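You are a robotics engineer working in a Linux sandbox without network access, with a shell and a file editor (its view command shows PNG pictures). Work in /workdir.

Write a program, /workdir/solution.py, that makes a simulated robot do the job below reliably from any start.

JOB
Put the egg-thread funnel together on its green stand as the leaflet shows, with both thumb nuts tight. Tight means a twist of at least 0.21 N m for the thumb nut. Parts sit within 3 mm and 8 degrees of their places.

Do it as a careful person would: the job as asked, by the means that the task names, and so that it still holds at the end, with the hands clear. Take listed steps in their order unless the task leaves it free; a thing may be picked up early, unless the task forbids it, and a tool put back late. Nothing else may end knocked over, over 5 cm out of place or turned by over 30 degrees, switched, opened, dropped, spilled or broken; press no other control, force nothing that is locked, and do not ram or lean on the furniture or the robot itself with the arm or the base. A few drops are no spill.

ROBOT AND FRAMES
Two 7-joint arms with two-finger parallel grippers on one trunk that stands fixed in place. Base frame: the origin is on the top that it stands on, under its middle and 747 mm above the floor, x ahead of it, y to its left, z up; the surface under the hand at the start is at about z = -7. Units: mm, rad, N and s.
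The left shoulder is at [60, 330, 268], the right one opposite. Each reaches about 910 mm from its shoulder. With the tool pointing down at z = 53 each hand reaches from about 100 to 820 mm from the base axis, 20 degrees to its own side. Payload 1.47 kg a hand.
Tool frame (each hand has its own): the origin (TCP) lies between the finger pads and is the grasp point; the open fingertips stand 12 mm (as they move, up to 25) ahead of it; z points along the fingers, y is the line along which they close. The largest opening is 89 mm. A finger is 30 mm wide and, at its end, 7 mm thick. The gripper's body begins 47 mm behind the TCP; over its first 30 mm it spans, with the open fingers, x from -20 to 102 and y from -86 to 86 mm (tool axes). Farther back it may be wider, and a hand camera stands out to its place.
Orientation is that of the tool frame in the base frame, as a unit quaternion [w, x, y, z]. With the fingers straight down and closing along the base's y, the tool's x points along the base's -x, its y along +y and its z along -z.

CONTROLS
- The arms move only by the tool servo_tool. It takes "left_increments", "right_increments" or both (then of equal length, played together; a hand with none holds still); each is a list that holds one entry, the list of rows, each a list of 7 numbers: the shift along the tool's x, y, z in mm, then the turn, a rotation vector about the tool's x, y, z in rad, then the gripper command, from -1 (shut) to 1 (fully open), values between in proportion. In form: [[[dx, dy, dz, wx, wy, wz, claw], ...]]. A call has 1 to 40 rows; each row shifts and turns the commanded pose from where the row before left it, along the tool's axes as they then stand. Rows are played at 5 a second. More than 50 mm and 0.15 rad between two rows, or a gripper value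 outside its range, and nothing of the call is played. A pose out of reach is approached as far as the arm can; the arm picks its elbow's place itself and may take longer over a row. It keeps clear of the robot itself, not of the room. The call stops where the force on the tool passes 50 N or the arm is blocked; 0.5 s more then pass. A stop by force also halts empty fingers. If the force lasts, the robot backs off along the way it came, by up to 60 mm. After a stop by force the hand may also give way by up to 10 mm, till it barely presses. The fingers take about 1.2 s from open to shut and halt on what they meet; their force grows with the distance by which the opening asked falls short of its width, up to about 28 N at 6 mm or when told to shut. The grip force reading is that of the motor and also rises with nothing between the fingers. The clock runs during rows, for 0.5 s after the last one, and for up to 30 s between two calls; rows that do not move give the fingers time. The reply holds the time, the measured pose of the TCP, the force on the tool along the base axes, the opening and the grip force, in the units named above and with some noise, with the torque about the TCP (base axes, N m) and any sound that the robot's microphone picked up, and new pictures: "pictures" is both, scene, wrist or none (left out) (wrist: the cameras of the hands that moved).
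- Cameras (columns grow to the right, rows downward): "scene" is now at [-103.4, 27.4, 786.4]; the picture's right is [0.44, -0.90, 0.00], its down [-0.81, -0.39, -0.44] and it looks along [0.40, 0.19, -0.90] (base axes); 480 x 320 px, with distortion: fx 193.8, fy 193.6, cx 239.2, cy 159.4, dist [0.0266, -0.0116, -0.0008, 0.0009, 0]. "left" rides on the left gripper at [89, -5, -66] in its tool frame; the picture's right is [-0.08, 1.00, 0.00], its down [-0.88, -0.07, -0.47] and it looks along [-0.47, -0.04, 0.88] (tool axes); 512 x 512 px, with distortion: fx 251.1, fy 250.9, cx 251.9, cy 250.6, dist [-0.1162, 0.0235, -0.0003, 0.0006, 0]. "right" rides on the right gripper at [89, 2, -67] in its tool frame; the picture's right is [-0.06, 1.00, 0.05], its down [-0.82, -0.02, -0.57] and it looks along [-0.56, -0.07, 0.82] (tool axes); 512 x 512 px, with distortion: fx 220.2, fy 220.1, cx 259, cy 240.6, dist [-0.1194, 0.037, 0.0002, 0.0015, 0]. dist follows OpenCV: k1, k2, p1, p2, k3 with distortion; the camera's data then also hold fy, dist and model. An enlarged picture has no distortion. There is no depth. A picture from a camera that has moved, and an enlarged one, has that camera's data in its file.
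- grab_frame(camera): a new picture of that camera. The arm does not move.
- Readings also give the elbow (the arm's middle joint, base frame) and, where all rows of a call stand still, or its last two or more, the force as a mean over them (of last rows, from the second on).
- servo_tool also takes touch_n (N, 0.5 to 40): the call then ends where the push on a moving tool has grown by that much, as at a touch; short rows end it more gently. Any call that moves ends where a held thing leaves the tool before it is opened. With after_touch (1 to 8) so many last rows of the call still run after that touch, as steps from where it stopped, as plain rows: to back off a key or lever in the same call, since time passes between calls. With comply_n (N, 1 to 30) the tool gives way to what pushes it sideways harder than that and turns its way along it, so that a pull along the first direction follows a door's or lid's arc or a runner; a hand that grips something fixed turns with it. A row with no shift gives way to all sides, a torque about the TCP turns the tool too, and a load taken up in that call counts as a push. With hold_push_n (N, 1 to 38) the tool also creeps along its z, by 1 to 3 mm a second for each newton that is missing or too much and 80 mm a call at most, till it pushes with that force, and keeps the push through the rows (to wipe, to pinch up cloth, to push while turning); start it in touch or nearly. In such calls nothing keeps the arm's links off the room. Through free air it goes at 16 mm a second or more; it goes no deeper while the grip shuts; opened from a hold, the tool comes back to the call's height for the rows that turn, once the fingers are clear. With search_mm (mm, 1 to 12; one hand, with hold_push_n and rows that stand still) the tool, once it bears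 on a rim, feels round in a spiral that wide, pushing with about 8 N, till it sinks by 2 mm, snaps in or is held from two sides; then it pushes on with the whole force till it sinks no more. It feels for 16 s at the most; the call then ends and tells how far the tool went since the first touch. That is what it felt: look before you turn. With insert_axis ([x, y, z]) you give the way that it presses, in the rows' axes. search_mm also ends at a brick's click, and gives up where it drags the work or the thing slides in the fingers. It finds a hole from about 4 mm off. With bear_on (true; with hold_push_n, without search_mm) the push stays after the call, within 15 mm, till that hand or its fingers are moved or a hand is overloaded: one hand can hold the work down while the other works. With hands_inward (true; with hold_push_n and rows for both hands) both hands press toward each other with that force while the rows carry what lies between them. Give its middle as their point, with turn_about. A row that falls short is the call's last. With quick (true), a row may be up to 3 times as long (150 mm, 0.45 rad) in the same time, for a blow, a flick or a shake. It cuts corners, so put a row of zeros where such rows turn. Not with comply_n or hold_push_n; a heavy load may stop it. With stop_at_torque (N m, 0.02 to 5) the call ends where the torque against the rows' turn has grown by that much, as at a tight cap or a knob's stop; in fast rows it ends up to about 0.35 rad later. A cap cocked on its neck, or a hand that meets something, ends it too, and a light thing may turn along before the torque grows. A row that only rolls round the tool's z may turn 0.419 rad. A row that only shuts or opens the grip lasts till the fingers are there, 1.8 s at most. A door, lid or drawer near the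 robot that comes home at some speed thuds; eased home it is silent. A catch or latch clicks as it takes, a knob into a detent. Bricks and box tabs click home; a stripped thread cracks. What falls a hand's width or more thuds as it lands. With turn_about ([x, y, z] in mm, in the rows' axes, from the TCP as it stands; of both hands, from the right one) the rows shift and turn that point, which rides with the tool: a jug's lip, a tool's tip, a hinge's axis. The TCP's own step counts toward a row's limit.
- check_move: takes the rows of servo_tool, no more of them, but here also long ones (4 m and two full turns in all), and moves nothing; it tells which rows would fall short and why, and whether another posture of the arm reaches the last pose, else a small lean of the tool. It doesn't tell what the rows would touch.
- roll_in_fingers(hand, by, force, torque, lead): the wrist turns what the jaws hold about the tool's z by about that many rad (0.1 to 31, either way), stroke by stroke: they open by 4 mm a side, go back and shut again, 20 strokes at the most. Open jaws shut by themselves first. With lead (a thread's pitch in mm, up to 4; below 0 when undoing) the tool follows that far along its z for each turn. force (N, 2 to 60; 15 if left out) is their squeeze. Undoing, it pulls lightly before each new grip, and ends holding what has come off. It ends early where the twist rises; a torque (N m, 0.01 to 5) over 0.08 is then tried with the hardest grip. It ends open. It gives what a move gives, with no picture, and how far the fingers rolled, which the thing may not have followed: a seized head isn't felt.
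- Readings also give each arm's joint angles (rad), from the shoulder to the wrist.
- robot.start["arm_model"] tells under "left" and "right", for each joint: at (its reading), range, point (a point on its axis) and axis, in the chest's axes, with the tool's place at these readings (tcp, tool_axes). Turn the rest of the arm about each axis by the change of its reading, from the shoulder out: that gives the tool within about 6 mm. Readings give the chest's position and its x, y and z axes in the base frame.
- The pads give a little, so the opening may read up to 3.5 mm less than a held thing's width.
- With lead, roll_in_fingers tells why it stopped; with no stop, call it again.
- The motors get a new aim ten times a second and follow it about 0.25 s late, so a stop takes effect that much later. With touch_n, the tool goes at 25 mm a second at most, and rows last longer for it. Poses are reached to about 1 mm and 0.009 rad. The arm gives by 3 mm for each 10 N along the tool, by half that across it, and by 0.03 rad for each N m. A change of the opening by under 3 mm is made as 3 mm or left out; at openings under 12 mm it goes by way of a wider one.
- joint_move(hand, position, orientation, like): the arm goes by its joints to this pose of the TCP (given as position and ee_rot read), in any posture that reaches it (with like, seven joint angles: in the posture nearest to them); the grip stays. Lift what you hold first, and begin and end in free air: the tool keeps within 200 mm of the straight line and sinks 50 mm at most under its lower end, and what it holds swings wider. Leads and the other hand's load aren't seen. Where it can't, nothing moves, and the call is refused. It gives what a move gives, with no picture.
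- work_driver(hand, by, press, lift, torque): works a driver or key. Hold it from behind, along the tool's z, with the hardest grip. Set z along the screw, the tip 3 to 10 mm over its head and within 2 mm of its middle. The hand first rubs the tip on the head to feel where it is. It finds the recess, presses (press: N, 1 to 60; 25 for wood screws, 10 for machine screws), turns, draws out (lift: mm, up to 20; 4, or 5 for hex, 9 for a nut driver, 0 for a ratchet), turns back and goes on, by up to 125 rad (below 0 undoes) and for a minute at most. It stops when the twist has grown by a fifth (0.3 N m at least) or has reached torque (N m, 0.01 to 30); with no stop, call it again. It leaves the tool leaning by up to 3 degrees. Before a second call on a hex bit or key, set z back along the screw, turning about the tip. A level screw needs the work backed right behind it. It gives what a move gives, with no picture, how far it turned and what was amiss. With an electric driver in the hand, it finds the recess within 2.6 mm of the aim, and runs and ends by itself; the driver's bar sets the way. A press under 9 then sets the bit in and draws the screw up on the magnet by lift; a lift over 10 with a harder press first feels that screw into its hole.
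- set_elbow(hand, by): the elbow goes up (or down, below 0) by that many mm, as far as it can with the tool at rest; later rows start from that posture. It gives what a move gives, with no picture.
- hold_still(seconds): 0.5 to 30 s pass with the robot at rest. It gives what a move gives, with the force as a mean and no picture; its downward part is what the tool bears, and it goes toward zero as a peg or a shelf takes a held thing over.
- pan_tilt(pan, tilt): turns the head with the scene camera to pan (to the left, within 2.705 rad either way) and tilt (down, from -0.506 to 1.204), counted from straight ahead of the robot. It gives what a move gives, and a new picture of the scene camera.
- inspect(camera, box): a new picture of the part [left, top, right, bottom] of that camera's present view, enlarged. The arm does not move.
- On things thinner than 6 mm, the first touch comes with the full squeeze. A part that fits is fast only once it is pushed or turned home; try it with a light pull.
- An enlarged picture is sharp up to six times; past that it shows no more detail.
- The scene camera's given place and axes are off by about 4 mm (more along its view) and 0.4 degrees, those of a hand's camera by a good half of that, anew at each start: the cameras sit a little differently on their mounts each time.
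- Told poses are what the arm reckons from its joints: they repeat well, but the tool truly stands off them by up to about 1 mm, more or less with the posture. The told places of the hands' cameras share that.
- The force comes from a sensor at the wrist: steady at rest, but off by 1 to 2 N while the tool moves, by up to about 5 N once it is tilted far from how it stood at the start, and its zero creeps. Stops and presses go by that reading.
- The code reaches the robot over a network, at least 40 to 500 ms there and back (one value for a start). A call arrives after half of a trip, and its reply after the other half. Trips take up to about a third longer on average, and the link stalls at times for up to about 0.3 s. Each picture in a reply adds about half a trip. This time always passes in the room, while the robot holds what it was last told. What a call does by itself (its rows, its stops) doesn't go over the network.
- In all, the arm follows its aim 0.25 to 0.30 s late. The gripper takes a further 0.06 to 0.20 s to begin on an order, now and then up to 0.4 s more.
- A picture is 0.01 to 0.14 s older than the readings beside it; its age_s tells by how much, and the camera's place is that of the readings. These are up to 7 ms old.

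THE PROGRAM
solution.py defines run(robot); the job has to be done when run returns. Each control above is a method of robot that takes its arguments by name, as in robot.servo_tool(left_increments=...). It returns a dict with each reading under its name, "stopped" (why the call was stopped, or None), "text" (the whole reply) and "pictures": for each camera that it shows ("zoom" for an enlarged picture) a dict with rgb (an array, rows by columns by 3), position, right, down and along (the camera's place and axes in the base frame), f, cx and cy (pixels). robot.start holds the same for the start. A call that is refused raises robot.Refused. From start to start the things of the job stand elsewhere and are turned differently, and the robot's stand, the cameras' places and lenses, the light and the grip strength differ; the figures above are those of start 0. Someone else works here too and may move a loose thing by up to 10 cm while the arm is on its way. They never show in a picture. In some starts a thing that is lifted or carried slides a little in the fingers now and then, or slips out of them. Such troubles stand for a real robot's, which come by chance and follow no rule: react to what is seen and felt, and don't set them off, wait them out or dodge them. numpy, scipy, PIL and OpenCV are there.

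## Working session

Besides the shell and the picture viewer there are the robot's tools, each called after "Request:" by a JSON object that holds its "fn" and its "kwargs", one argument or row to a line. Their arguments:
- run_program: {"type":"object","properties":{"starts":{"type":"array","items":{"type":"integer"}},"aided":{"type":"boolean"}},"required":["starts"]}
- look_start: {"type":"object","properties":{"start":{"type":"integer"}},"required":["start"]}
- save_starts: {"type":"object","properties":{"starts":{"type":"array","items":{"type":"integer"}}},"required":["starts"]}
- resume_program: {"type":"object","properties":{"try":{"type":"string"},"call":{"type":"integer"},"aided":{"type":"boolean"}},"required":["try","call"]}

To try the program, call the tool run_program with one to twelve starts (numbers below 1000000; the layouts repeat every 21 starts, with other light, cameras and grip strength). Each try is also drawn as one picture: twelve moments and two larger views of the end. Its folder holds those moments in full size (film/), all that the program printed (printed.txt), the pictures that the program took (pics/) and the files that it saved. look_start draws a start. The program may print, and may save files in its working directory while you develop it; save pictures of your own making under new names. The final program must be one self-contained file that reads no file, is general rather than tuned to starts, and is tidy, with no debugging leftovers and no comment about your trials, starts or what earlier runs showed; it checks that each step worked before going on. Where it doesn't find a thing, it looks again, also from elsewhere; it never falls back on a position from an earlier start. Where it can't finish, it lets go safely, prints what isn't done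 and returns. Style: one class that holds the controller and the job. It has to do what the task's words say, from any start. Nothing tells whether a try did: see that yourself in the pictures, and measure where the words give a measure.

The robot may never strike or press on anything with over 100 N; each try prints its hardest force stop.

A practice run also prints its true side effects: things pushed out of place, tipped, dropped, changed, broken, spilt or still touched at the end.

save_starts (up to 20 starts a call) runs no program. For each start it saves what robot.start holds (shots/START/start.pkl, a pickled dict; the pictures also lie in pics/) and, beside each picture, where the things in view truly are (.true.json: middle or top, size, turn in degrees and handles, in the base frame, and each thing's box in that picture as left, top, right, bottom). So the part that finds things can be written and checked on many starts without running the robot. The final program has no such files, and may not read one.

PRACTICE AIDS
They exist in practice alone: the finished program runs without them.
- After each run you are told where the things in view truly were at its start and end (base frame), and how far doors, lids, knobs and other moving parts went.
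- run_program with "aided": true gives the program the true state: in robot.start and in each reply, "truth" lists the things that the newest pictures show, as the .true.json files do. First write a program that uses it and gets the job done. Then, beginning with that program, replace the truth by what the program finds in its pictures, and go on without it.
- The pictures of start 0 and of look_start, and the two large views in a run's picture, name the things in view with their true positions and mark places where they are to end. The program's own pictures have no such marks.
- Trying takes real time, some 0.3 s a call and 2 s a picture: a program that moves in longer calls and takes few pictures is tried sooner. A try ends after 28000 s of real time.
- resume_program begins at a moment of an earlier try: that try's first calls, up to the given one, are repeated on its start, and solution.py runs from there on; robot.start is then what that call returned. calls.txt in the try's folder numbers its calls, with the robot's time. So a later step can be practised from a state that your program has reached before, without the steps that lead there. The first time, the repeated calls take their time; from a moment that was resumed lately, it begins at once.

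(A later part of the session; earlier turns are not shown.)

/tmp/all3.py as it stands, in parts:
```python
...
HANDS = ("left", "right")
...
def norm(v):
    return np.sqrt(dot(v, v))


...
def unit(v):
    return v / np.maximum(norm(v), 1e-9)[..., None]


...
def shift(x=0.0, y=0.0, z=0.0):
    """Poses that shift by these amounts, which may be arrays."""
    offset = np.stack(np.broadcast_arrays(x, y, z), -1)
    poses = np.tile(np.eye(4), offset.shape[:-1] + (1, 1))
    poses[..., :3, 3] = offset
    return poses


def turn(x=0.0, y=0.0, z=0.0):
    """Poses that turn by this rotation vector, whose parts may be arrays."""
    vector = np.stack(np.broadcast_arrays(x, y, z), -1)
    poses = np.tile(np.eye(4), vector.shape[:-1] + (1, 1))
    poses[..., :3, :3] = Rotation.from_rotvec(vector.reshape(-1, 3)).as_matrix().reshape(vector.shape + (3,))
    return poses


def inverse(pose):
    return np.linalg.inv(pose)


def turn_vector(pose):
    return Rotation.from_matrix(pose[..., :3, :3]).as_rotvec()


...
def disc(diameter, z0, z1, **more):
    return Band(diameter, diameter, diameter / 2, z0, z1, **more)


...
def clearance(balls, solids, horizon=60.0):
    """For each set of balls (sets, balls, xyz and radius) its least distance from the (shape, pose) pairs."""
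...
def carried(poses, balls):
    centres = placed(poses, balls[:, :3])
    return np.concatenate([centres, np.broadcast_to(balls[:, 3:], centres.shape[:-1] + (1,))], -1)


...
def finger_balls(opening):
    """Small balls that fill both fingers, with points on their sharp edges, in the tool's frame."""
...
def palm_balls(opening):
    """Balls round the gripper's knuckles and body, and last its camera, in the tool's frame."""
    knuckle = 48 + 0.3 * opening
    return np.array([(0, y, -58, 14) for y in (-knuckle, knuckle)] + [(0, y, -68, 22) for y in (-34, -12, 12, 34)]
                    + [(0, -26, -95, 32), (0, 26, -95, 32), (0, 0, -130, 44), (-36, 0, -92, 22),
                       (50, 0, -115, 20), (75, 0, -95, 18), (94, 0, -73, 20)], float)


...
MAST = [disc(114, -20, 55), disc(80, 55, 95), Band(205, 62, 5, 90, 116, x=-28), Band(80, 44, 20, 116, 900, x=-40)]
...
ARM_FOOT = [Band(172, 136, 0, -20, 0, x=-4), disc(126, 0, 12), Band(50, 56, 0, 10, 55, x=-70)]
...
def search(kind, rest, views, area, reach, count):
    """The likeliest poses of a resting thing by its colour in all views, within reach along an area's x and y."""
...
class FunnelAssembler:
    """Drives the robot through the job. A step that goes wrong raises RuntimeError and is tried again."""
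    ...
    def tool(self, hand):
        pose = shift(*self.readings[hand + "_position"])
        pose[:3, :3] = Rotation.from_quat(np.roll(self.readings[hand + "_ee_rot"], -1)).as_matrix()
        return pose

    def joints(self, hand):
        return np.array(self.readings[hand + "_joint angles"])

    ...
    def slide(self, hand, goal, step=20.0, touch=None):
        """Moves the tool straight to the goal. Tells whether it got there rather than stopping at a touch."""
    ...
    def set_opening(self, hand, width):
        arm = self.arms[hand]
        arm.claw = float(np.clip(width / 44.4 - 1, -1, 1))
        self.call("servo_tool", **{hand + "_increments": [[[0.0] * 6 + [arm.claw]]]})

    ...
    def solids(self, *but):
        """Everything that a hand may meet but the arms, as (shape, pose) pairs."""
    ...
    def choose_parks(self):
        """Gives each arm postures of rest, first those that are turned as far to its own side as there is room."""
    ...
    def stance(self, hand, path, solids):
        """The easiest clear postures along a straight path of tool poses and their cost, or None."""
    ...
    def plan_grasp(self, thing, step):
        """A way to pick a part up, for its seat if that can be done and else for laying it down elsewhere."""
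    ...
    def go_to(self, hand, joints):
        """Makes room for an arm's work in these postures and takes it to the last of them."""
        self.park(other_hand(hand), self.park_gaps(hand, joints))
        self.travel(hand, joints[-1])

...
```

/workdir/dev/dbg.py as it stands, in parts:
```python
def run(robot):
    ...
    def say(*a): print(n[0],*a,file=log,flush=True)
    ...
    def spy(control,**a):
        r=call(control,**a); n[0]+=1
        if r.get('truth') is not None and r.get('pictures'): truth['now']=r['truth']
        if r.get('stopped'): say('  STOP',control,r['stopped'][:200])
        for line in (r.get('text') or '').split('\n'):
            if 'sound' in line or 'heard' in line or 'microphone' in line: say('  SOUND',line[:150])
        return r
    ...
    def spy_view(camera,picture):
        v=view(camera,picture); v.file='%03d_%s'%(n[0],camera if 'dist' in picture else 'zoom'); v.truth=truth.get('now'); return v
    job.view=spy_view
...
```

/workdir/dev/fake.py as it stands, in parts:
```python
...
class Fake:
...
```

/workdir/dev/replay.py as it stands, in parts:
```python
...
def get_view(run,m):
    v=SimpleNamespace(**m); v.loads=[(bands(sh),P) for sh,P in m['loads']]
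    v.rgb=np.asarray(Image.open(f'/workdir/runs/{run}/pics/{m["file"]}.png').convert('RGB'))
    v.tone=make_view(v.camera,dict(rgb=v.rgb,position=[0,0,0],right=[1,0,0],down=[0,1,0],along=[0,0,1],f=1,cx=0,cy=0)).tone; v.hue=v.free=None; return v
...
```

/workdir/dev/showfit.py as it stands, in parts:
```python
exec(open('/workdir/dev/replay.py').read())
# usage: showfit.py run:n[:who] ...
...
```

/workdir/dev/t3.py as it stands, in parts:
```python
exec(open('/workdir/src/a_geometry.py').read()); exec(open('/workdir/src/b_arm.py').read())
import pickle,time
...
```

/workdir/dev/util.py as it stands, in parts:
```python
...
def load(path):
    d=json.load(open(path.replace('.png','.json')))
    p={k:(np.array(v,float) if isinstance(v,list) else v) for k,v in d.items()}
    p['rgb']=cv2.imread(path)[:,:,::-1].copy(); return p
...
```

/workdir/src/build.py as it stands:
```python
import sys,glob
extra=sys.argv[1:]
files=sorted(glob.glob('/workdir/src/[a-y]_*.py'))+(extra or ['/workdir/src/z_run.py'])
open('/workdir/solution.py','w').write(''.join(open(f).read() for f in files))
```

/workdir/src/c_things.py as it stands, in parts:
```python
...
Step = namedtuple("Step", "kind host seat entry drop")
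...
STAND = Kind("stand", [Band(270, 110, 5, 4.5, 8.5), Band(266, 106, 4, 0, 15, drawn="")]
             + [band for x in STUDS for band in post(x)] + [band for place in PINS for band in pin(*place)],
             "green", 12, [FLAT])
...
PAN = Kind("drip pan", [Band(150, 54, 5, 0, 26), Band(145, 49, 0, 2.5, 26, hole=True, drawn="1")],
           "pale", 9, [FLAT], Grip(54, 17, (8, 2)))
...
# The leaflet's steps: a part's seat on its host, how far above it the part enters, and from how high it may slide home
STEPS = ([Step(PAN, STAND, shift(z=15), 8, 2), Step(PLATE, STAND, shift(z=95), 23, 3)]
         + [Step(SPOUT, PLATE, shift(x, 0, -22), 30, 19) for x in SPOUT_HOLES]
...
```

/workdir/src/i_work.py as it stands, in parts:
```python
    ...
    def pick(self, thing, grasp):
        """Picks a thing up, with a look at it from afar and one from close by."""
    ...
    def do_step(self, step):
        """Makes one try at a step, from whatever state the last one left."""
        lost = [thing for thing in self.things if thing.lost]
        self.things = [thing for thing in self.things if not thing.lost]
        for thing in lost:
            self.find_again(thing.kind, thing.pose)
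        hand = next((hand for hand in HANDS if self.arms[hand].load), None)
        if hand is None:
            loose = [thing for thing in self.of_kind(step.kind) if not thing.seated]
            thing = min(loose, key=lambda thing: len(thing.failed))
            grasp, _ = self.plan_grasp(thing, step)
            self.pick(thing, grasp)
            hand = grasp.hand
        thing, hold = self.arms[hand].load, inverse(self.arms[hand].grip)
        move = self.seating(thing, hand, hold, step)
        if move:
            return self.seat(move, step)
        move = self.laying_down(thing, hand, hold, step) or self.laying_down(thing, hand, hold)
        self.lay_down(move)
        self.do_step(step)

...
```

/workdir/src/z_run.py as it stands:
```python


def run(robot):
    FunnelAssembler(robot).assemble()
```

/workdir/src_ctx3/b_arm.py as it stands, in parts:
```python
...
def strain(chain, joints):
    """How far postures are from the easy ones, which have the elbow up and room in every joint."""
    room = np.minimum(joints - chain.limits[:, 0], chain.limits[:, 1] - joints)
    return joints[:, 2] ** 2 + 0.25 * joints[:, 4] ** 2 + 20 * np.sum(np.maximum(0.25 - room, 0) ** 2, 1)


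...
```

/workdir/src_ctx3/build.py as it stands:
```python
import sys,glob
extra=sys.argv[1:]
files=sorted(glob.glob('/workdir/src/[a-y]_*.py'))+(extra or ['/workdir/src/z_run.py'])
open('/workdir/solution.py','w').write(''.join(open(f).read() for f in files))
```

Request:
{"fn": "run_program", "kwargs": {
  "starts": [9],
  "aided": true
}}

```text
start 9: the program ran to its end; ended at 34 s after 24 calls; force stops 0; side effects: none; picture: runs/017_start9/film.png
truly, at the start (base frame, mm): drip pan middle [228.0, -340.0, 8.0], turned 100.0 degrees; spout plate middle [207.0, 518.0, 17.0], turned 66.0 degrees; gasket middle [302.0, 498.0, 15.0], turned 81.0 degrees; copper funnel middle [451.0, 388.0, 25.0], turned 71.0 degrees; brass spout middle [163.0, 171.0, 1.0], turned -36.0 degrees; brass spout middle [452.0, -185.0, 1.0], turned -108.0 degrees; brass spout middle [113.0, -92.0, 1.0], turned -27.0 degrees; brass spout middle [418.0, -234.0, 1.0], turned -7.0 degrees; brass spout middle [342.0, -157.0, 1.0], turned -70.0 degrees; yolk sieve middle [400.0, -53.0, 13.0], turned -54.0 degrees; funnel lid middle [444.0, 162.0, 11.0], turned 115.0 degrees; thumb nut middle [95.0, -189.0, 5.0], turned -25.0 degrees; thumb nut middle [508.0, -97.0, 5.0], turned -11.0 degrees; leaflet middle [667.0, 162.0, 128.0], turned -100.0 degrees; funnel stand middle [298.0, 203.0, 54.0], turned -94.0 degrees; spout rack middle [258.0, -90.0, 13.0], turned -87.0 degrees
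truly, at the end (base frame, mm): drip pan middle [228.0, -340.0, 8.0], turned 100.0 degrees; spout plate middle [207.0, 518.0, 17.0], turned 66.0 degrees; gasket middle [302.0, 498.0, 15.0], turned 81.0 degrees; copper funnel middle [451.0, 388.0, 25.0], turned 71.0 degrees; brass spout middle [163.0, 171.0, 1.0], turned -36.0 degrees; brass spout middle [452.0, -185.0, 1.0], turned -108.0 degrees; brass spout middle [113.0, -92.0, 1.0], turned -27.0 degrees; brass spout middle [418.0, -234.0, 1.0], turned -7.0 degrees; brass spout middle [342.0, -157.0, 1.0], turned -70.0 degrees; yolk sieve middle [400.0, -53.0, 13.0], turned -54.0 degrees; funnel lid middle [444.0, 162.0, 11.0], turned 115.0 degrees; thumb nut middle [95.0, -189.0, 5.0], turned -25.0 degrees; thumb nut middle [508.0, -97.0, 5.0], turned -11.0 degrees; spout rack middle [258.0, -90.0, 13.0], turned -87.0 degrees
me': 'spout rack', 'centre': [258.0, -90.0, 13.0], 'size': [192.0, 52.0, 36.0], 'yaw': -87.0, 'tilt': 0, 'foot_top_z': [-5.0, 31.0]}], 'pictures': {}} every row is in reach
right [ 168. -340.   26.] 0.1 {'stopped': None, 'right hand would fall short': "row 1 (row 1: the arm would meet the robot's body; short by 99.0 mm and 0.0 rad; no clear posture reaches the last pose from here)", 'truth': [{'name': 'drip pan', 'centre': [228.0, -340.0, 8.0], 'size': [150.0, 54.0, 26.0], 'yaw': 100.0, 'tilt': 0, 'foot_top_z': [-5.0, 21.0]}, {'name': 'spout plate', 'centre': [207.0, 518.0, 17.0], 'size': [244.0, 56.0, 8.0], 'yaw': 66.0, 'tilt': 0, 'foot_top_z': [13.0, 21.0]}, {'name': 'gasket', 'centre': [302.0, 498.0, 15.0], 'size': [244.0, 56.0, 4.0], 'yaw': 81.0, 'tilt': 0, 'foot_top_z': [13.0, 17.0]}, {'name': 'copper funnel', 'centre': [451.0, 388.0, 25.0], 'size': [244.0, 56.0, 60.0], 'yaw': 71.0, 'tilt':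 0, 'foot_top_z': [-5.0, 55.0]}, {'name': 'brass spout', 'centre': [163.0, 171.0, 1.0], 'size': [16.0, 16.0, 41.0], 'yaw': -36.0, 'tilt': 79, 'foot_top_z': [-13.0, 14.0]}, {'name': 'brass spout', 'centre': [452.0, -185.0, 1.0], 'size': [16.0, 16.0, 41.0], 'yaw': -108.0, 'tilt': 79, 'foot_top_z': [-13.0, 14.0]}, {'name': 'brass spout', 'centre': [113.0, -92.0, 1.0], 'size': [16.0, 16.0, 41.0], 'yaw': -27.0, 'tilt': 79, 'foot_top_z': [-13.0, 14.0]}, {'name': 'brass spout', 'centre': [418.0, -234.0, 1.0], 'size': [16.0, 16.0, 41.0], 'yaw': -7.0, 'tilt': 79, 'foot_top_z': [-13.0, 14.0]}, {'name': 'brass spout', 'centre': [342.0, -157.0, 1.0], 'size': [16.0, 16.0, 41.0], 'yaw': -70.0, 'tilt': 79, 'foot_top_z': [-13.0, 14.0]}, {'name': 'yolk sieve', 'centre': [400.0, -53.0, 13.0], 'size': [130.0, 50.0, 36.0], 'yaw': -54.0, 'tilt': 0, 'foot_top_z': [-5.0, 31.0]}, {'name': 'funnel lid', 'centre': [444.0, 162.0, 11.0], 'size': [130.0, 50.0, 32.0], 'yaw': 115.0, 'tilt': 0, 'foot_top_z': [-5.0, 27.0]}, {'name': 'thumb nut', 'centre': [95.0, -189.0, 5.0], 'size': [30.0, 30.0, 20.0], 'yaw': -25.0, 'tilt': 0, 'foot_top_z': [-5.0, 15.0]}, {'name': 'thumb nut', 'centre': [508.0, -97.0, 5.0], 'size': [30.0, 30.0, 20.0], 'yaw': -11.0, 'tilt': 0, 'foot_top_z': [-5.0, 15.0]}, {'name': 'spout rack', 'centre': [258.0, -90.0, 13.0], 'size': [192.0, 52.0, 36.0], 'yaw': -87.0, 'tilt': 0, 'foot_top_z': [-5.0, 31.0]}], 'pictures': {}} right hand would fall short: row 1 (row 1: the arm would meet the robot's body; short by 99.0 mm and 0.0 rad; no clear posture reaches the last pose from here)
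```

```bash
cd /workdir; sed -E "s/'truth': \[.*\]\}\], //; s/ 'pictures': \{\}\}.*//" runs/017_start9/printed.txt | cut -c1-300
```

```text
left -1.4 none
1.74 [ 1.21  0.64  0.13  1.51 -0.08  0.69 -0.04]
left [ 228. -340.   26.] 0.2 {'stopped': None, 'every row is in reach': '',
left [ 228. -340.   41.] 0.1 {'stopped': None, 'every row is in reach': '',
left [ 168. -340.   26.] 0.2 {'stopped': None, 'left hand would fall short': "row 1 (row 1: the arm would meet the robot's body; short by 100.0 mm and 0.0 rad; no clear posture reaches the last pose from here)",
-1.4 [-0.52 -0.99  0.13  3.02  0.36  1.31 -2.33]
right [ 228. -340.   26.] 0.1 {'stopped': None, 'every row is in reach': '',
right [ 228. -340.   41.] 0.1 {'stopped': None, 'every row is in reach': '',
right [ 168. -340.   26.] 0.1 {'stopped': None, 'right hand would fall short': "row 1 (row 1: the arm would meet the robot's body; short by 76.0 mm and 0.0 rad; no clear posture reaches the last pose from here)",
1.74 [ 0.68 -0.35 -0.15  2.76  2.71 -0.89 -0.9 ]
right [ 228. -340.   26.] 0.1 {'stopped': None, 'every row is in reach': '',
right [ 228. -340.   41.] 0.1 {'stopped': None, 'every row is in reach': '',
right [ 168. -340.   26.] 0.1 {'stopped': None, 'right hand would fall short': "row 1 (row 1: the arm would meet the robot's body; short by 99.0 mm and 0.0 rad; no clear posture reaches the last pose from here)",
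```

```bash
cd /workdir; cat > dev/e7.py <<'EOF'


def run(robot):
    import time,pickle
    np.set_printoptions(precision=2,suppress=True,linewidth=200)
    job=FunnelAssembler(robot); out=[]; rng=np.random.default_rng(1)
    for h in HANDS:
        T=job.tool(h); job.slide(h,shift(z=max(345-T[2,3],0))@T,40); job.set_opening(h,32)
    job.table=shift(330,100,-4); job.choose_parks(); job.surveyed=True
    def chk(h,Ts):
        rows=[]; A=job.arms[h].aim
        for T in Ts:
            c=inverse(A)@T; rows.append([*c[:3,3].tolist(),*turn_vector(c).tolist(),job.arms[h].claw]); A=T
        return robot.check_move(**{h+'_increments':[rows]})['text']
    h='left'
    for name,c,angs in (('base',np.array([60,-330.]),(0.3,1.7)),('mast',np.array([0,0.]),(-0.3,1.5))):
      for op in (32,70):
        job.set_opening(h,op)
        T=shift(c[0]+200,c[1]+150,200)@turn(z=0)@turn(y=np.pi)
        w=job.stance(h,shift(z=np.linspace(0,80,4))@T,job.solids()); job.go_to(h,w[0])
        for k in range(90 if op==32 else 40):
            a=rng.uniform(*angs); d=np.array([np.cos(a),np.sin(a)]); yaw=rng.uniform(-np.pi,np.pi); p=rng.choice([0,0.3,-0.3,0.6,0.9,-0.6]); z=rng.choice([25,25,45,100])
            R=turn(z=yaw)@turn(y=np.pi)@turn(y=p)
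            Ts=[shift(*(c+270*d),150)@R,shift(*(c+270*d),z)@R,shift(*(c+70*d),z)@R]
            out.append(dict(name=name,op=op,Ts=Ts,p=p,text=chk(h,Ts),q=job.joints(h),other=job.joints('right')))
    pickle.dump(out,open('probe.pkl','wb'))
EOF
python src/build.py dev/e7.py
```

```text
(no output)
```

Request:
{"fn": "run_program", "kwargs": {
  "starts": [9],
  "aided": true
}}

```text
start 9: the program ran to its end; ended at 44 s after 275 calls; force stops 0; side effects: none; picture: runs/018_start9/film.png
truly, at the start (base frame, mm): drip pan middle [228.0, -340.0, 8.0], turned 100.0 degrees; spout plate middle [207.0, 518.0, 17.0], turned 66.0 degrees; gasket middle [302.0, 498.0, 15.0], turned 81.0 degrees; copper funnel middle [451.0, 388.0, 25.0], turned 71.0 degrees; brass spout middle [163.0, 171.0, 1.0], turned -36.0 degrees; brass spout middle [452.0, -185.0, 1.0], turned -108.0 degrees; brass spout middle [113.0, -92.0, 1.0], turned -27.0 degrees; brass spout middle [418.0, -234.0, 1.0], turned -7.0 degrees; brass spout middle [342.0, -157.0, 1.0], turned -70.0 degrees; yolk sieve middle [400.0, -53.0, 13.0], turned -54.0 degrees; funnel lid middle [444.0, 162.0, 11.0], turned 115.0 degrees; thumb nut middle [95.0, -189.0, 5.0], turned -25.0 degrees; thumb nut middle [508.0, -97.0, 5.0], turned -11.0 degrees; leaflet middle [667.0, 162.0, 128.0], turned -100.0 degrees; funnel stand middle [298.0, 203.0, 54.0], turned -94.0 degrees; spout rack middle [258.0, -90.0, 13.0], turned -87.0 degrees
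truly, at the end (base frame, mm): drip pan middle [228.0, -340.0, 8.0], turned 100.0 degrees; spout plate middle [207.0, 518.0, 17.0], turned 66.0 degrees; gasket middle [302.0, 498.0, 15.0], turned 81.0 degrees; copper funnel middle [451.0, 388.0, 25.0], turned 71.0 degrees; brass spout middle [163.0, 171.0, 1.0], turned -36.0 degrees; brass spout middle [452.0, -185.0, 1.0], turned -108.0 degrees; brass spout middle [113.0, -92.0, 1.0], turned -27.0 degrees; brass spout middle [418.0, -234.0, 1.0], turned -7.0 degrees; brass spout middle [342.0, -157.0, 1.0], turned -70.0 degrees; yolk sieve middle [400.0, -53.0, 13.0], turned -54.0 degrees; funnel lid middle [444.0, 162.0, 11.0], turned 115.0 degrees; thumb nut middle [95.0, -189.0, 5.0], turned -25.0 degrees; thumb nut middle [508.0, -97.0, 5.0], turned -11.0 degrees; funnel stand middle [298.0, 203.0, 54.0], turned -94.0 degrees; spout rack middle [258.0, -90.0, 13.0], turned -87.0 degrees
```

```bash
cd /workdir; python - <<'EOF'
import pickle
P=pickle.load(open('runs/018_start9/probe.pkl','rb'))
for p in P[:14]+P[130:140]: print(p['name'],p['p'],p['Ts'][2][2,3],p['text'][:260])
EOF
```

```text
base 0.0 25.0 left hand would fall short: row 3 (row 3: the arm would meet the robot's body; short by 72.0 mm and 0.0 rad; no clear posture reaches the last pose from here)
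base -0.6 25.0 left hand would fall short: row 1, 2, 3 (row 1: the arm would meet the robot's body; short by 13.0 mm and 0.052 rad; no clear posture reaches the last pose from here)
base 0.6 45.0 left hand would fall short: row 3 (row 3: the arm would meet the other arm; short by 83.0 mm and 0.0 rad; no clear posture reaches the last pose from here)
base -0.6 45.0 left hand would fall short: row 1, 2, 3 (row 1: the arm is stretched; short by 39.0 mm and 0.419 rad; no clear posture reaches the last pose from here)
base 0.0 25.0 left hand would fall short: row 3 (row 3: the arm would meet the other arm; short by 62.0 mm and 0.0 rad; no clear posture reaches the last pose from here)
base -0.3 25.0 left hand would fall short: row 1, 2, 3 (row 1: joint 7 at its end (1 is at the shoulder); short by 23.0 mm and 0.367 rad; no clear posture reaches the last pose from here)
base 0.0 100.0 left hand would fall short: row 3 (row 3: the arm would meet the other arm; short by 92.0 mm and 0.0 rad; no clear posture reaches the last pose from here)
base 0.0 100.0 left hand would fall short: row 3 (row 3: the arm would meet the other arm; short by 91.0 mm and 0.0 rad; no clear posture reaches the last pose from here)
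base 0.3 45.0 left hand would fall short: row 2, 3 (row 2: the arm would meet the robot's body; short by 48.0 mm and 0.0 rad; no clear posture reaches the last pose from here)
base 0.3 100.0 left hand would fall short: row 1, 2, 3 (row 1: joint 7 at its end (1 is at the shoulder); short by 17.0 mm and 0.279 rad; no clear posture reaches the last pose from here)
base -0.3 45.0 left hand would fall short: row 1, 2, 3 (row 1: joint 7 at its end (1 is at the shoulder); short by 28.0 mm and 0.419 rad; no clear posture reaches the last pose from here)
base 0.9 100.0 left hand would fall short: row 3 (row 3: the arm would meet the robot's body; short by 31.0 mm and 0.0 rad; no clear posture reaches the last pose from here)
base -0.6 25.0 left hand would fall short: row 1, 2, 3 (row 1: the arm would meet the other arm; short by 35.0 mm and 0.14 rad; no clear posture reaches the last pose from here)
base 0.9 100.0 left hand would fall short: row 3 (row 3: the arm would meet the other arm; short by 45.0 mm and 0.0 rad; no clear posture reaches the last pose from here)
mast 0.6 25.0 every row is in reach
mast 0.6 25.0 left hand would fall short: row 1, 2, 3 (row 1: the arm would meet the robot's body; short by 98.0 mm and 0.332 rad; no clear posture reaches the last pose from here)
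mast -0.3 25.0 left hand would fall short: row 1, 2, 3 (row 1: the arm would meet the robot's body; short by 66.0 mm and 0.122 rad; no clear posture reaches the last pose from here)
mast 0.9 100.0 left hand would fall short: row 3 (row 3: the arm would meet the robot's body; short by 51.0 mm and 0.0 rad; no clear posture reaches the last pose from here; it does with the tool turned by [-0.105, 0.419, -0.297] rad about the base axes)
mast 0.0 45.0 left hand would fall short: row 2, 3 (row 2: the arm would meet the robot's body; short by 12.0 mm and 0.0 rad; no clear posture reaches the last pose from here)
mast -0.6 45.0 left hand would fall short: row 3 (row 3: the arm would meet the robot's body; short by 36.0 mm and 0.0 rad; no clear posture reaches the last pose from here)
mast 0.6 100.0 left hand would fall short: row 3 (row 3: joint 1 at its end (1 is at the shoulder); short by 7.0 mm and 0.0 rad; another posture of the arm reaches the last pose)
mast -0.3 25.0 left hand would fall short: row 3 (row 3: the arm would meet the robot's body; short by 28.0 mm and 0.0 rad; no clear posture reaches the last pose from here)
mast 0.9 100.0 every row is in reach
mast 0.9 25.0 left hand would fall short: row 1, 2, 3 (row 1: the arm would meet the robot's body; short by 74.0 mm and 1.1 rad; no clear posture reaches the last pose from here)
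```

```bash
cd /workdir; export OMP_NUM_THREADS=1 OPENBLAS_NUM_THREADS=1; cat > dev/t11.py <<'EOF'
exec(open('/workdir/dev/fake.py').read())
import re
P=pickle.load(open('/workdir/runs/018_start9/probe.pkl','rb'))
job=FunnelAssembler(Fake(9)); rows=[]
for p in P:
    m=re.search(r'short: row 3 \(row 3: the arm would meet (.*?); short by ([\d.]+) mm and ([\d.]+) rad; (.*)',p['text'])
    if not m or float(m[3])>0.02: continue
    A,B=p['Ts'][1:]; T=shift(*unit((A-B)[:3,3])*float(m[2]))@B
    F=carried(T[None],finger_balls(p['op'])); Pm=carried(T[None],palm_balls(p['op'])[:-3]); C=carried(T[None],palm_balls(p['op'])[-3:])
    W=carried(T[None],np.array([(0,0,-155,40),(0,0,-200,42),(0,0,-247,44)],float))
    if p['name']=='base':
        col=[([disc(100,0,260)],shift(60,-330))]; foot=[(ARM_FOOT[:1],shift(60,-330))]; fl=[(ARM_FOOT[1:2],shift(60,-330))]
        rows.append((p['name'],m[1][:12],p['op'],p['p'],T[2,3],norm(T[:2,3]-(60,-330)),[[round(clearance(X,S,200)[0]) for X in (F,Pm,C,W)] for S in (col,fl,foot)],m[4][:8]))
    else:
        rows.append((p['name'],m[1][:12],p['op'],p['p'],T[2,3],T[:2,3].round(),[[round(clearance(X,[([b],shift())],200)[0]) for X in (F,Pm,C,W)] for b in MAST],m[4][:8]))
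for r in sorted(rows,key=lambda r:r[:5]): print(*[('%.0f'%x if isinstance(x,float) and abs(x)>2 else x) for x in r])
EOF
python dev/t11.py | sed 's/, /,/g'
```

```text
base the other ar 32 -0.6 25 209 [[102,72,82,56],[97,88,71,131],[95,91,36,124]] no clear
base the other ar 32 -0.6 25 207 [[98,76,108,87],[93,84,98,142],[64,66,82,139]] no clear
base the other ar 32 -0.6 25 198 [[97,44,40,7],[93,86,31,115],[64,69,30,120]] no clear
base the other ar 32 -0.6 25 231 [[124,92,99,70],[117,107,87,143],[97,94,55,129]] no clear
base the other ar 32 -0.6 100 144 [[35,13,48,26],[87,122,91,182],[77,133,96,192]] no clear
base the other ar 32 -0.3 25 204 [[103,83,82,69],[100,98,85,156],[75,85,74,146]] no clear
base the other ar 32 -0.3 25 168 [[75,42,22,17],[76,81,42,134],[62,73,49,143]] no clear
base the other ar 32 -0.3 45 126 [[45,48,127,75],[34,90,158,167],[26,93,146,168]] no clear
base the other ar 32 -0.3 100 100 [[20,21,106,51],[67,135,172,200],[77,145,174,200]] no clear
base the other ar 32 -0.3 100 234 [[134,113,100,106],[161,173,148,200],[136,161,146,200]] no clear
base the other ar 32 -0.3 100 145 [[46,24,29,25],[86,133,114,200],[88,142,122,200]] no clear
base the other ar 32 0.0 25 132 [[34,22,45,38],[38,60,82,141],[3,69,84,141]] no clear
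base the other ar 32 0.0 25 130 [[39,30,24,36],[38,64,71,140],[4,69,81,142]] no clear
base the other ar 32 0.0 25 162 [[60,42,88,68],[66,69,115,154],[35,71,104,150]] no clear
base the other ar 32 0.0 25 149 [[50,35,65,55],[55,65,94,148],[16,69,97,145]] no clear
base the other ar 32 0.0 45 161 [[59,39,95,69],[74,85,138,172],[40,89,133,168]] no clear
base the other ar 32 0.0 45 162 [[67,57,126,70],[72,94,178,172],[41,90,152,169]] no clear
base the other ar 32 0.0 100 162 [[64,51,121,72],[95,141,200,200],[81,144,192,200]] no clear
base the other ar 32 0.0 100 161 [[70,61,45,71],[95,145,149,200],[80,148,158,200]] no clear
base the other ar 32 0.0 100 178 [[112,83,14,87],[118,171,142,200],[118,173,153,200]] no clear
base the other ar 32 0.3 25 199 [[113,69,141,38],[109,98,182,146],[90,87,169,141]] no clear
base the other ar 32 0.3 100 178 [[105,44,121,33],[123,151,200,200],[123,161,200,200]] no clear
base the other ar 32 0.6 25 222 [[123,65,130,20],[116,90,173,124],[115,91,178,129]] no clear
base the other ar 32 0.6 45 153 [[44,22,74,48],[63,70,155,137],[65,80,162,137]] no clear
base the other ar 32 0.6 45 147 [[38,16,67,42],[59,68,153,135],[60,79,161,137]] no clear
base the other ar 32 0.6 45 107 [[31,73,0,104],[28,99,126,167],[25,90,138,166]] no clear
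base the other ar 32 0.6 100 236 [[146,70,142,24],[173,149,200,193],[169,156,200,200]] no clear
base the other ar 32 0.9 100 115 [[29,82,43,139],[69,135,193,200],[72,128,200,191]] no clear
base the other ar 32 0.9 100 193 [[82,34,80,25],[123,113,197,153],[112,114,195,161]] no clear
base the other ar 70 -0.6 25 168 [[51,25,35,10],[57,59,26,109],[48,62,25,114]] no clear
base the other ar 70 -0.6 25 207 [[80,66,120,99],[79,77,110,149],[56,63,94,145]] no clear
base the other ar 70 -0.6 25 210 [[87,74,86,60],[86,83,75,133],[86,86,39,124]] no clear
base the other ar 70 -0.3 45 186 [[95,56,21,29],[101,113,60,158],[69,100,68,157]] no clear
base the other ar 70 -0.3 100 197 [[106,67,31,56],[131,162,115,200],[133,167,123,200]] no clear
base the other ar 70 0.0 25 162 [[72,61,135,68],[65,87,171,155],[42,84,158,150]] no clear
base the other ar 70 0.0 100 170 [[94,75,17,79],[108,161,142,200],[108,161,153,200]] no clear
base the other ar 70 0.3 25 209 [[90,81,147,83],[92,92,186,162],[61,75,166,155]] no clear
base the other ar 70 0.3 25 124 [[29,35,26,66],[16,63,95,146],[8,68,103,145]] no clear
base the other ar 70 0.3 100 142 [[69,85,6,97],[93,158,165,200],[90,152,177,200]] no clear
base the robot's  32 -0.6 25 140 [[33,11,73,46],[40,48,68,119],[42,59,39,122]] no clear
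base the robot's  32 -0.6 25 151 [[44,22,83,57],[48,51,77,124],[25,58,72,127]] no clear
base the robot's  32 -0.6 25 123 [[28,18,104,71],[32,49,102,132],[6,60,100,139]] no clear
base the robot's  32 -0.6 25 140 [[34,12,78,51],[41,48,74,121],[44,59,38,118]] no clear
base the robot's  32 -0.6 45 112 [[24,21,108,73],[25,69,112,149],[16,80,108,154]] no clear
base the robot's  32 -0.6 45 140 [[32,11,71,45],[52,67,73,136],[49,79,50,141]] no clear
base the robot's  32 -0.6 100 115 [[27,24,111,76],[66,124,140,199],[71,134,124,197]] no clear
base the robot's  32 -0.6 100 131 [[27,6,80,51],[74,122,113,189],[74,133,114,199]] no clear
base the robot's  32 -0.3 25 93 [[14,14,100,45],[1,65,127,136],[4,71,127,145]] no clear
base the robot's  32 0.0 25 142 [[40,23,91,48],[49,61,131,145],[26,69,110,147]] no clear
base the robot's  32 0.0 25 166 [[91,72,14,72],[81,102,68,157],[67,88,79,162]] no clear
base the robot's  32 0.0 45 124 [[29,19,33,31],[34,79,93,157],[34,89,98,167]] no clear
base the robot's  32 0.0 45 173 [[107,79,9,81],[95,127,87,177],[89,128,98,185]] no clear
base the robot's  32 0.0 100 133 [[46,36,14,43],[77,138,142,200],[84,146,153,200]] no clear
base the robot's  32 0.3 25 143 [[67,84,9,97],[54,101,91,163],[22,87,102,154]] no clear
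base the robot's  32 0.6 25 108 [[30,73,2,104],[17,85,106,153],[0,71,118,140]] no clear
base the robot's  32 0.6 25 120 [[35,33,39,85],[26,56,114,140],[-2,60,121,134]] no clear
base the robot's  32 0.6 25 125 [[35,29,49,82],[33,54,118,138],[26,58,127,126]] no clear
base the robot's  32 0.6 25 108 [[31,74,1,105],[18,86,106,153],[1,69,118,138]] no clear
base the robot's  32 0.6 45 111 [[27,36,25,85],[24,74,129,156],[17,84,138,159]] no clear
base the robot's  32 0.9 25 99 [[14,72,27,126],[7,76,116,148],[-2,56,124,123]] no clear
base the robot's  32 0.9 25 149 [[39,16,67,61],[38,38,124,100],[31,47,131,104]] no clear
base the robot's  32 0.9 25 140 [[37,21,70,82],[37,39,128,114],[37,47,123,98]] no clear
base the robot's  32 0.9 25 105 [[22,37,34,104],[11,48,118,131],[-2,55,124,129]] no clear
base the robot's  32 0.9 25 102 [[16,73,30,127],[8,75,117,149],[-2,67,124,136]] no clear
base the robot's  32 0.9 45 179 [[94,104,108,174],[86,112,170,199],[70,115,168,200]] no clear
base the robot's  32 0.9 45 109 [[22,60,38,123],[23,78,138,158],[22,83,146,162]] no clear
base the robot's  32 0.9 100 101 [[14,60,30,119],[63,124,190,195],[73,123,200,187]] no clear
base the robot's  70 -0.6 45 172 [[45,31,85,63],[68,73,83,144],[53,79,70,141]] no clear
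base the robot's  70 -0.6 45 152 [[32,21,109,80],[47,70,110,153],[23,78,102,152]] no clear
base the robot's  70 -0.3 25 166 [[43,31,85,61],[55,61,93,145],[30,66,85,140]] no clear
base the robot's  70 -0.3 45 153 [[30,19,72,48],[49,76,94,157],[32,86,96,165]] no clear
base the robot's  70 -0.3 45 126 [[17,14,102,58],[25,75,132,160],[30,86,131,168]] no clear
base the robot's  70 -0.3 100 126 [[22,21,108,62],[73,131,170,200],[78,141,165,200]] no clear
base the robot's  70 0.0 25 159 [[78,65,15,65],[67,92,68,153],[38,76,79,156]] no clear
base the robot's  70 0.0 25 154 [[33,21,93,60],[45,60,127,151],[31,69,104,155]] no clear
base the robot's  70 0.3 25 140 [[32,28,60,72],[30,60,109,149],[19,66,117,144]] no clear
base the robot's  70 0.3 45 133 [[23,19,57,64],[30,76,125,162],[36,86,126,170]] no clear
base the robot's  70 0.6 25 156 [[29,15,76,50],[43,49,139,120],[45,59,146,119]] no clear
base the robot's  70 0.9 25 115 [[23,73,43,134],[16,75,121,155],[7,68,124,143]] no clear
base the robot's  70 0.9 25 118 [[24,70,47,134],[16,72,122,154],[6,66,124,143]] no clear
base the robot's  70 0.9 45 145 [[35,32,74,107],[40,62,152,146],[28,67,145,135]] no clear
mast the robot's  32 -0.6 25 [104.  -2.] [[-5,3,65,78],[11,-7,74,61],[21,-15,53,27],[73,48,109,77]] no clear
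mast the robot's  32 -0.6 25 [108. -16.] [[-6,3,35,66],[10,-11,45,42],[21,-39,30,10],[76,35,81,53]] no clear
mast the robot's  32 -0.6 45 [106.  10.] [[6,23,51,89],[9,-12,62,65],[1,-23,54,40],[62,32,89,62]] no clear
mast the robot's  32 -0.6 45 [ 90. 117.] [[44,39,-10,79],[59,23,7,47],[61,-4,-24,16],[96,40,50,21]] no clear
mast the robot's  32 -0.6 100 [98. 21.] [[39,78,32,132],[29,40,-1,93],[-8,18,3,71],[50,1,16,-4]] no clear
mast the robot's  32 -0.3 25 [98.  1.] [[-2,11,0,78],[12,-3,10,43],[18,-32,2,17],[73,27,35,13]] no clear
mast the robot's  32 -0.3 25 [ 94. -11.] [[0,12,-7,78],[15,-4,-4,40],[20,-32,-10,17],[74,20,22,1]] no clear
mast the robot's  32 -0.3 25 [78. -0.] [[-8,24,96,93],[20,20,96,71],[19,-14,55,31],[78,49,133,79]] no clear
mast the robot's  32 -0.3 25 [74. 16.] [[-9,25,96,93],[20,19,96,71],[18,-14,59,32],[81,46,133,78]] no clear
mast the robot's  32 -0.3 25 [79. 41.] [[-7,11,82,89],[3,-3,79,65],[18,-27,40,27],[65,46,115,70]] no clear
mast the robot's  32 -0.3 100 [117. -14.] [[52,93,66,153],[56,66,26,116],[16,30,5,92],[87,36,0,4]] no clear
mast the robot's  32 -0.3 100 [66. 47.] [[17,86,82,154],[10,46,65,117],[-7,25,25,92],[23,3,70,37]] no clear
mast the robot's  32 0.0 25 [76. 66.] [[-1,13,74,92],[9,-10,67,64],[18,-14,23,33],[66,37,93,51]] no clear
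mast the robot's  32 0.0 25 [76. 36.] [[-4,14,23,87],[9,4,4,55],[22,-16,-13,24],[64,32,35,37]] no clear
mast the robot's  32 0.0 25 [57. 58.] [[-4,15,22,87],[10,4,-3,54],[29,-5,-15,29],[61,26,30,30]] no clear
mast the robot's  32 0.0 25 [65. 53.] [[-3,14,23,87],[10,5,1,55],[18,-28,3,27],[70,35,15,35]] no clear
mast the robot's  32 0.0 25 [88. 33.] [[-5,14,86,90],[4,-9,72,60],[18,-27,40,25],[64,35,94,48]] no clear
mast the robot's  32 0.0 25 [89. 47.] [[-1,14,63,92],[9,-9,60,64],[18,-23,20,28],[68,38,86,54]] no clear
mast the robot's  32 0.0 45 [83. 51.] [[9,34,68,110],[6,-4,62,79],[-1,-12,19,47],[53,26,78,50]] no clear
mast the robot's  32 0.0 45 [76. -4.] [[-2,36,42,106],[13,12,2,70],[1,-25,-11,44],[59,31,0,31]] no clear
mast the robot's  32 0.3 25 [91. -1.] [[-7,11,62,88],[3,-7,49,64],[18,-31,9,24],[65,41,69,66]] no clear
mast the robot's  32 0.3 25 [101.   2.] [[-5,11,87,83],[6,-11,66,53],[18,-32,26,19],[70,34,87,46]] no clear
mast the robot's  32 0.3 25 [72. 31.] [[-6,27,47,94],[22,29,7,72],[18,-7,-13,31],[84,67,-2,80]] no clear
mast the robot's  32 0.3 25 [86.  8.] [[-3,12,50,92],[9,9,26,69],[18,-24,7,28],[69,53,49,75]] no clear
mast the robot's  32 0.3 25 [58. 55.] [[-8,17,47,92],[16,19,11,70],[18,-19,4,29],[74,57,13,74]] no clear
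mast the robot's  32 0.3 45 [89. 34.] [[8,31,82,107],[5,-5,64,80],[-1,-28,36,44],[54,34,71,70]] no clear
mast the robot's  32 0.3 45 [83. 23.] [[-2,32,68,111],[13,15,37,85],[5,-4,8,49],[57,47,47,74]] no clear
mast the robot's  32 0.3 45 [83.  8.] [[-3,42,67,113],[20,32,27,89],[6,-4,6,49],[71,66,16,83]] no clear
mast the robot's  32 0.3 45 [88. 55.] [[10,31,99,105],[10,-7,81,76],[1,-27,46,41],[58,30,83,61]] no clear
mast the robot's  32 0.6 25 [43. 66.] [[-12,29,63,100],[24,40,25,91],[21,5,11,52],[87,84,19,113]] no clear
mast the robot's  32 0.6 25 [54. 92.] [[-6,3,83,72],[10,-11,61,52],[29,-28,33,10],[68,42,74,71]] no clear
mast the robot's  32 0.6 45 [88. 15.] [[-2,37,84,117],[20,37,50,103],[1,1,22,60],[76,77,47,119]] no clear
mast the robot's  32 0.6 100 [ 99. -13.] [[39,78,149,132],[29,38,114,92],[-10,17,87,71],[52,-1,59,-9]] no clear
mast the robot's  32 0.9 25 [ 83. -10.] [[-9,41,72,113],[28,58,45,117],[37,31,9,77],[98,104,62,151]] no clear
mast the robot's  32 0.9 25 [79. 89.] [[9,-4,84,77],[26,10,72,77],[29,-1,28,39],[86,69,91,114]] no clear
mast the robot's  32 0.9 25 [75.  7.] [[-10,49,70,114],[30,65,39,118],[36,35,8,81],[102,114,53,156]] no clear
mast the robot's  32 0.9 100 [118.  26.] [[53,52,136,101],[31,19,101,64],[-6,4,75,47],[64,6,53,7]] no clear
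mast the robot's  70 -0.6 25 [119.  32.] [[-6,3,50,73],[6,-7,61,54],[16,-23,29,12],[69,48,99,72]] no clear
mast the robot's  70 -0.6 100 [65. 72.] [[21,78,62,138],[9,38,61,106],[-5,17,21,75],[16,4,91,62]] no clear
mast the robot's  70 -0.6 100 [80. -1.] [[21,79,104,152],[-4,45,110,127],[-15,21,77,90],[35,44,134,98]] no clear
mast the robot's  70 -0.6 100 [82. 25.] [[21,78,75,142],[-1,38,78,112],[-16,17,82,94],[12,1,93,62]] no clear
mast the robot's  70 -0.6 100 [ 87. -15.] [[21,78,45,134],[5,38,38,98],[-16,17,46,80],[14,2,51,25]] no clear
mast the robot's  70 -0.6 100 [ 81. -23.] [[21,78,39,133],[5,38,27,95],[-9,17,30,74],[11,0,45,19]] no clear
mast the robot's  70 -0.3 25 [155. -16.] [[69,58,-8,90],[85,51,-5,66],[54,11,-21,28],[132,75,48,42]] no clear
mast the robot's  70 -0.3 45 [124. 101.] [[85,77,11,109],[101,66,-11,82],[64,27,-16,49],[138,72,32,38]] no clear
mast the robot's  70 0.0 45 [92. 47.] [[-2,34,99,112],[-4,-5,88,82],[-7,-11,59,47],[39,22,99,56]] no clear
mast the robot's  70 0.0 45 [94. 76.] [[50,63,42,118],[68,60,2,92],[42,21,-18,58],[105,72,8,72]] no clear
mast the robot's  70 0.0 100 [83. 12.] [[26,89,112,161],[0,49,89,125],[-15,28,71,99],[13,3,66,39]] no clear
mast the robot's  70 0.3 100 [84. -2.] [[30,88,151,153],[32,51,121,113],[2,26,91,92],[63,1,77,-30]] no clear
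mast the robot's  70 0.6 25 [97. 27.] [[-3,9,71,98],[14,17,50,88],[23,16,10,57],[67,60,74,107]] no clear
mast the robot's  70 0.6 25 [94. 23.] [[-7,23,66,105],[24,36,39,97],[17,6,7,54],[82,82,57,123]] no clear
mast the robot's  70 0.6 100 [73. 31.] [[21,81,138,155],[-4,52,100,131],[-8,34,77,102],[34,50,44,100]] no clear
mast the robot's  70 0.9 45 [99. 36.] [[-4,12,96,88],[-1,-4,74,81],[4,-17,34,39],[52,44,83,108]] no clear
mast the robot's  70 0.9 100 [151.  88.] [[87,140,181,200],[91,139,162,200],[60,117,121,186],[127,164,150,200]] another 
```

```bash
cd /workdir; cat > sub.py <<'EOF'
def sub(f,a,b,n=1):
    f='/workdir/'+f; s=open(f).read(); assert s.count(a)>=1,(f,a); open(f,'w').write(s.replace(a,b) if n==0 else s.replace(a,b,n))
EOF
python - <<'EOF'
from sub import sub
sub('src/c_things.py','Step(PAN, STAND, shift(z=15), 8, 2)','Step(PAN, STAND, shift(z=15), 103, 2)')
sub('src/b_arm.py','''    return joints[:, 2] ** 2 + 0.25 * joints[:, 4] ** 2 + 20 * np.sum(np.maximum(0.25 - room, 0) ** 2, 1)''',
'''    cramped = np.maximum(0.25 - room, 0) ** 2 @ (20, 20, 20, 100, 20, 20, 20)
    return joints[:, 2] ** 2 + 0.25 * joints[:, 4] ** 2 + cramped''')
sub('src/i_work.py','''            grasp, _ = self.plan_grasp(thing, step)
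            self.pick(thing, grasp)
''','''            grasp, _ = self.plan_grasp(thing, step)
            thing.failed.append((grasp.hand, grasp.hold))
            self.pick(thing, grasp)
''')
sub('dev/dbg.py',"v.file='%03d_%s'%(n[0],camera if 'dist' in picture else 'zoom');","v.file=shots[0]; shots[0]+=1;")
sub('dev/dbg.py',"n=[0];","n=[0]; shots=[0];")
sub('dev/dbg.py',"""            if 'sound' in line""","""            if 'out of reach' in line: say('  SHORT',line[:250])
            if 'sound' in line""")
sub('dev/replay.py',"""Image.open(f'/workdir/runs/{run}/pics/{m["file"]}.png')""","""Image.open(sorted(glob.glob(f'/workdir/runs/{run}/pics/*.png'),key=lambda f:int(os.path.basename(f).split('_')[0]))[3+m['file']])""")
EOF
python src/build.py dev/dbg.py
```

```text
(no output)
```

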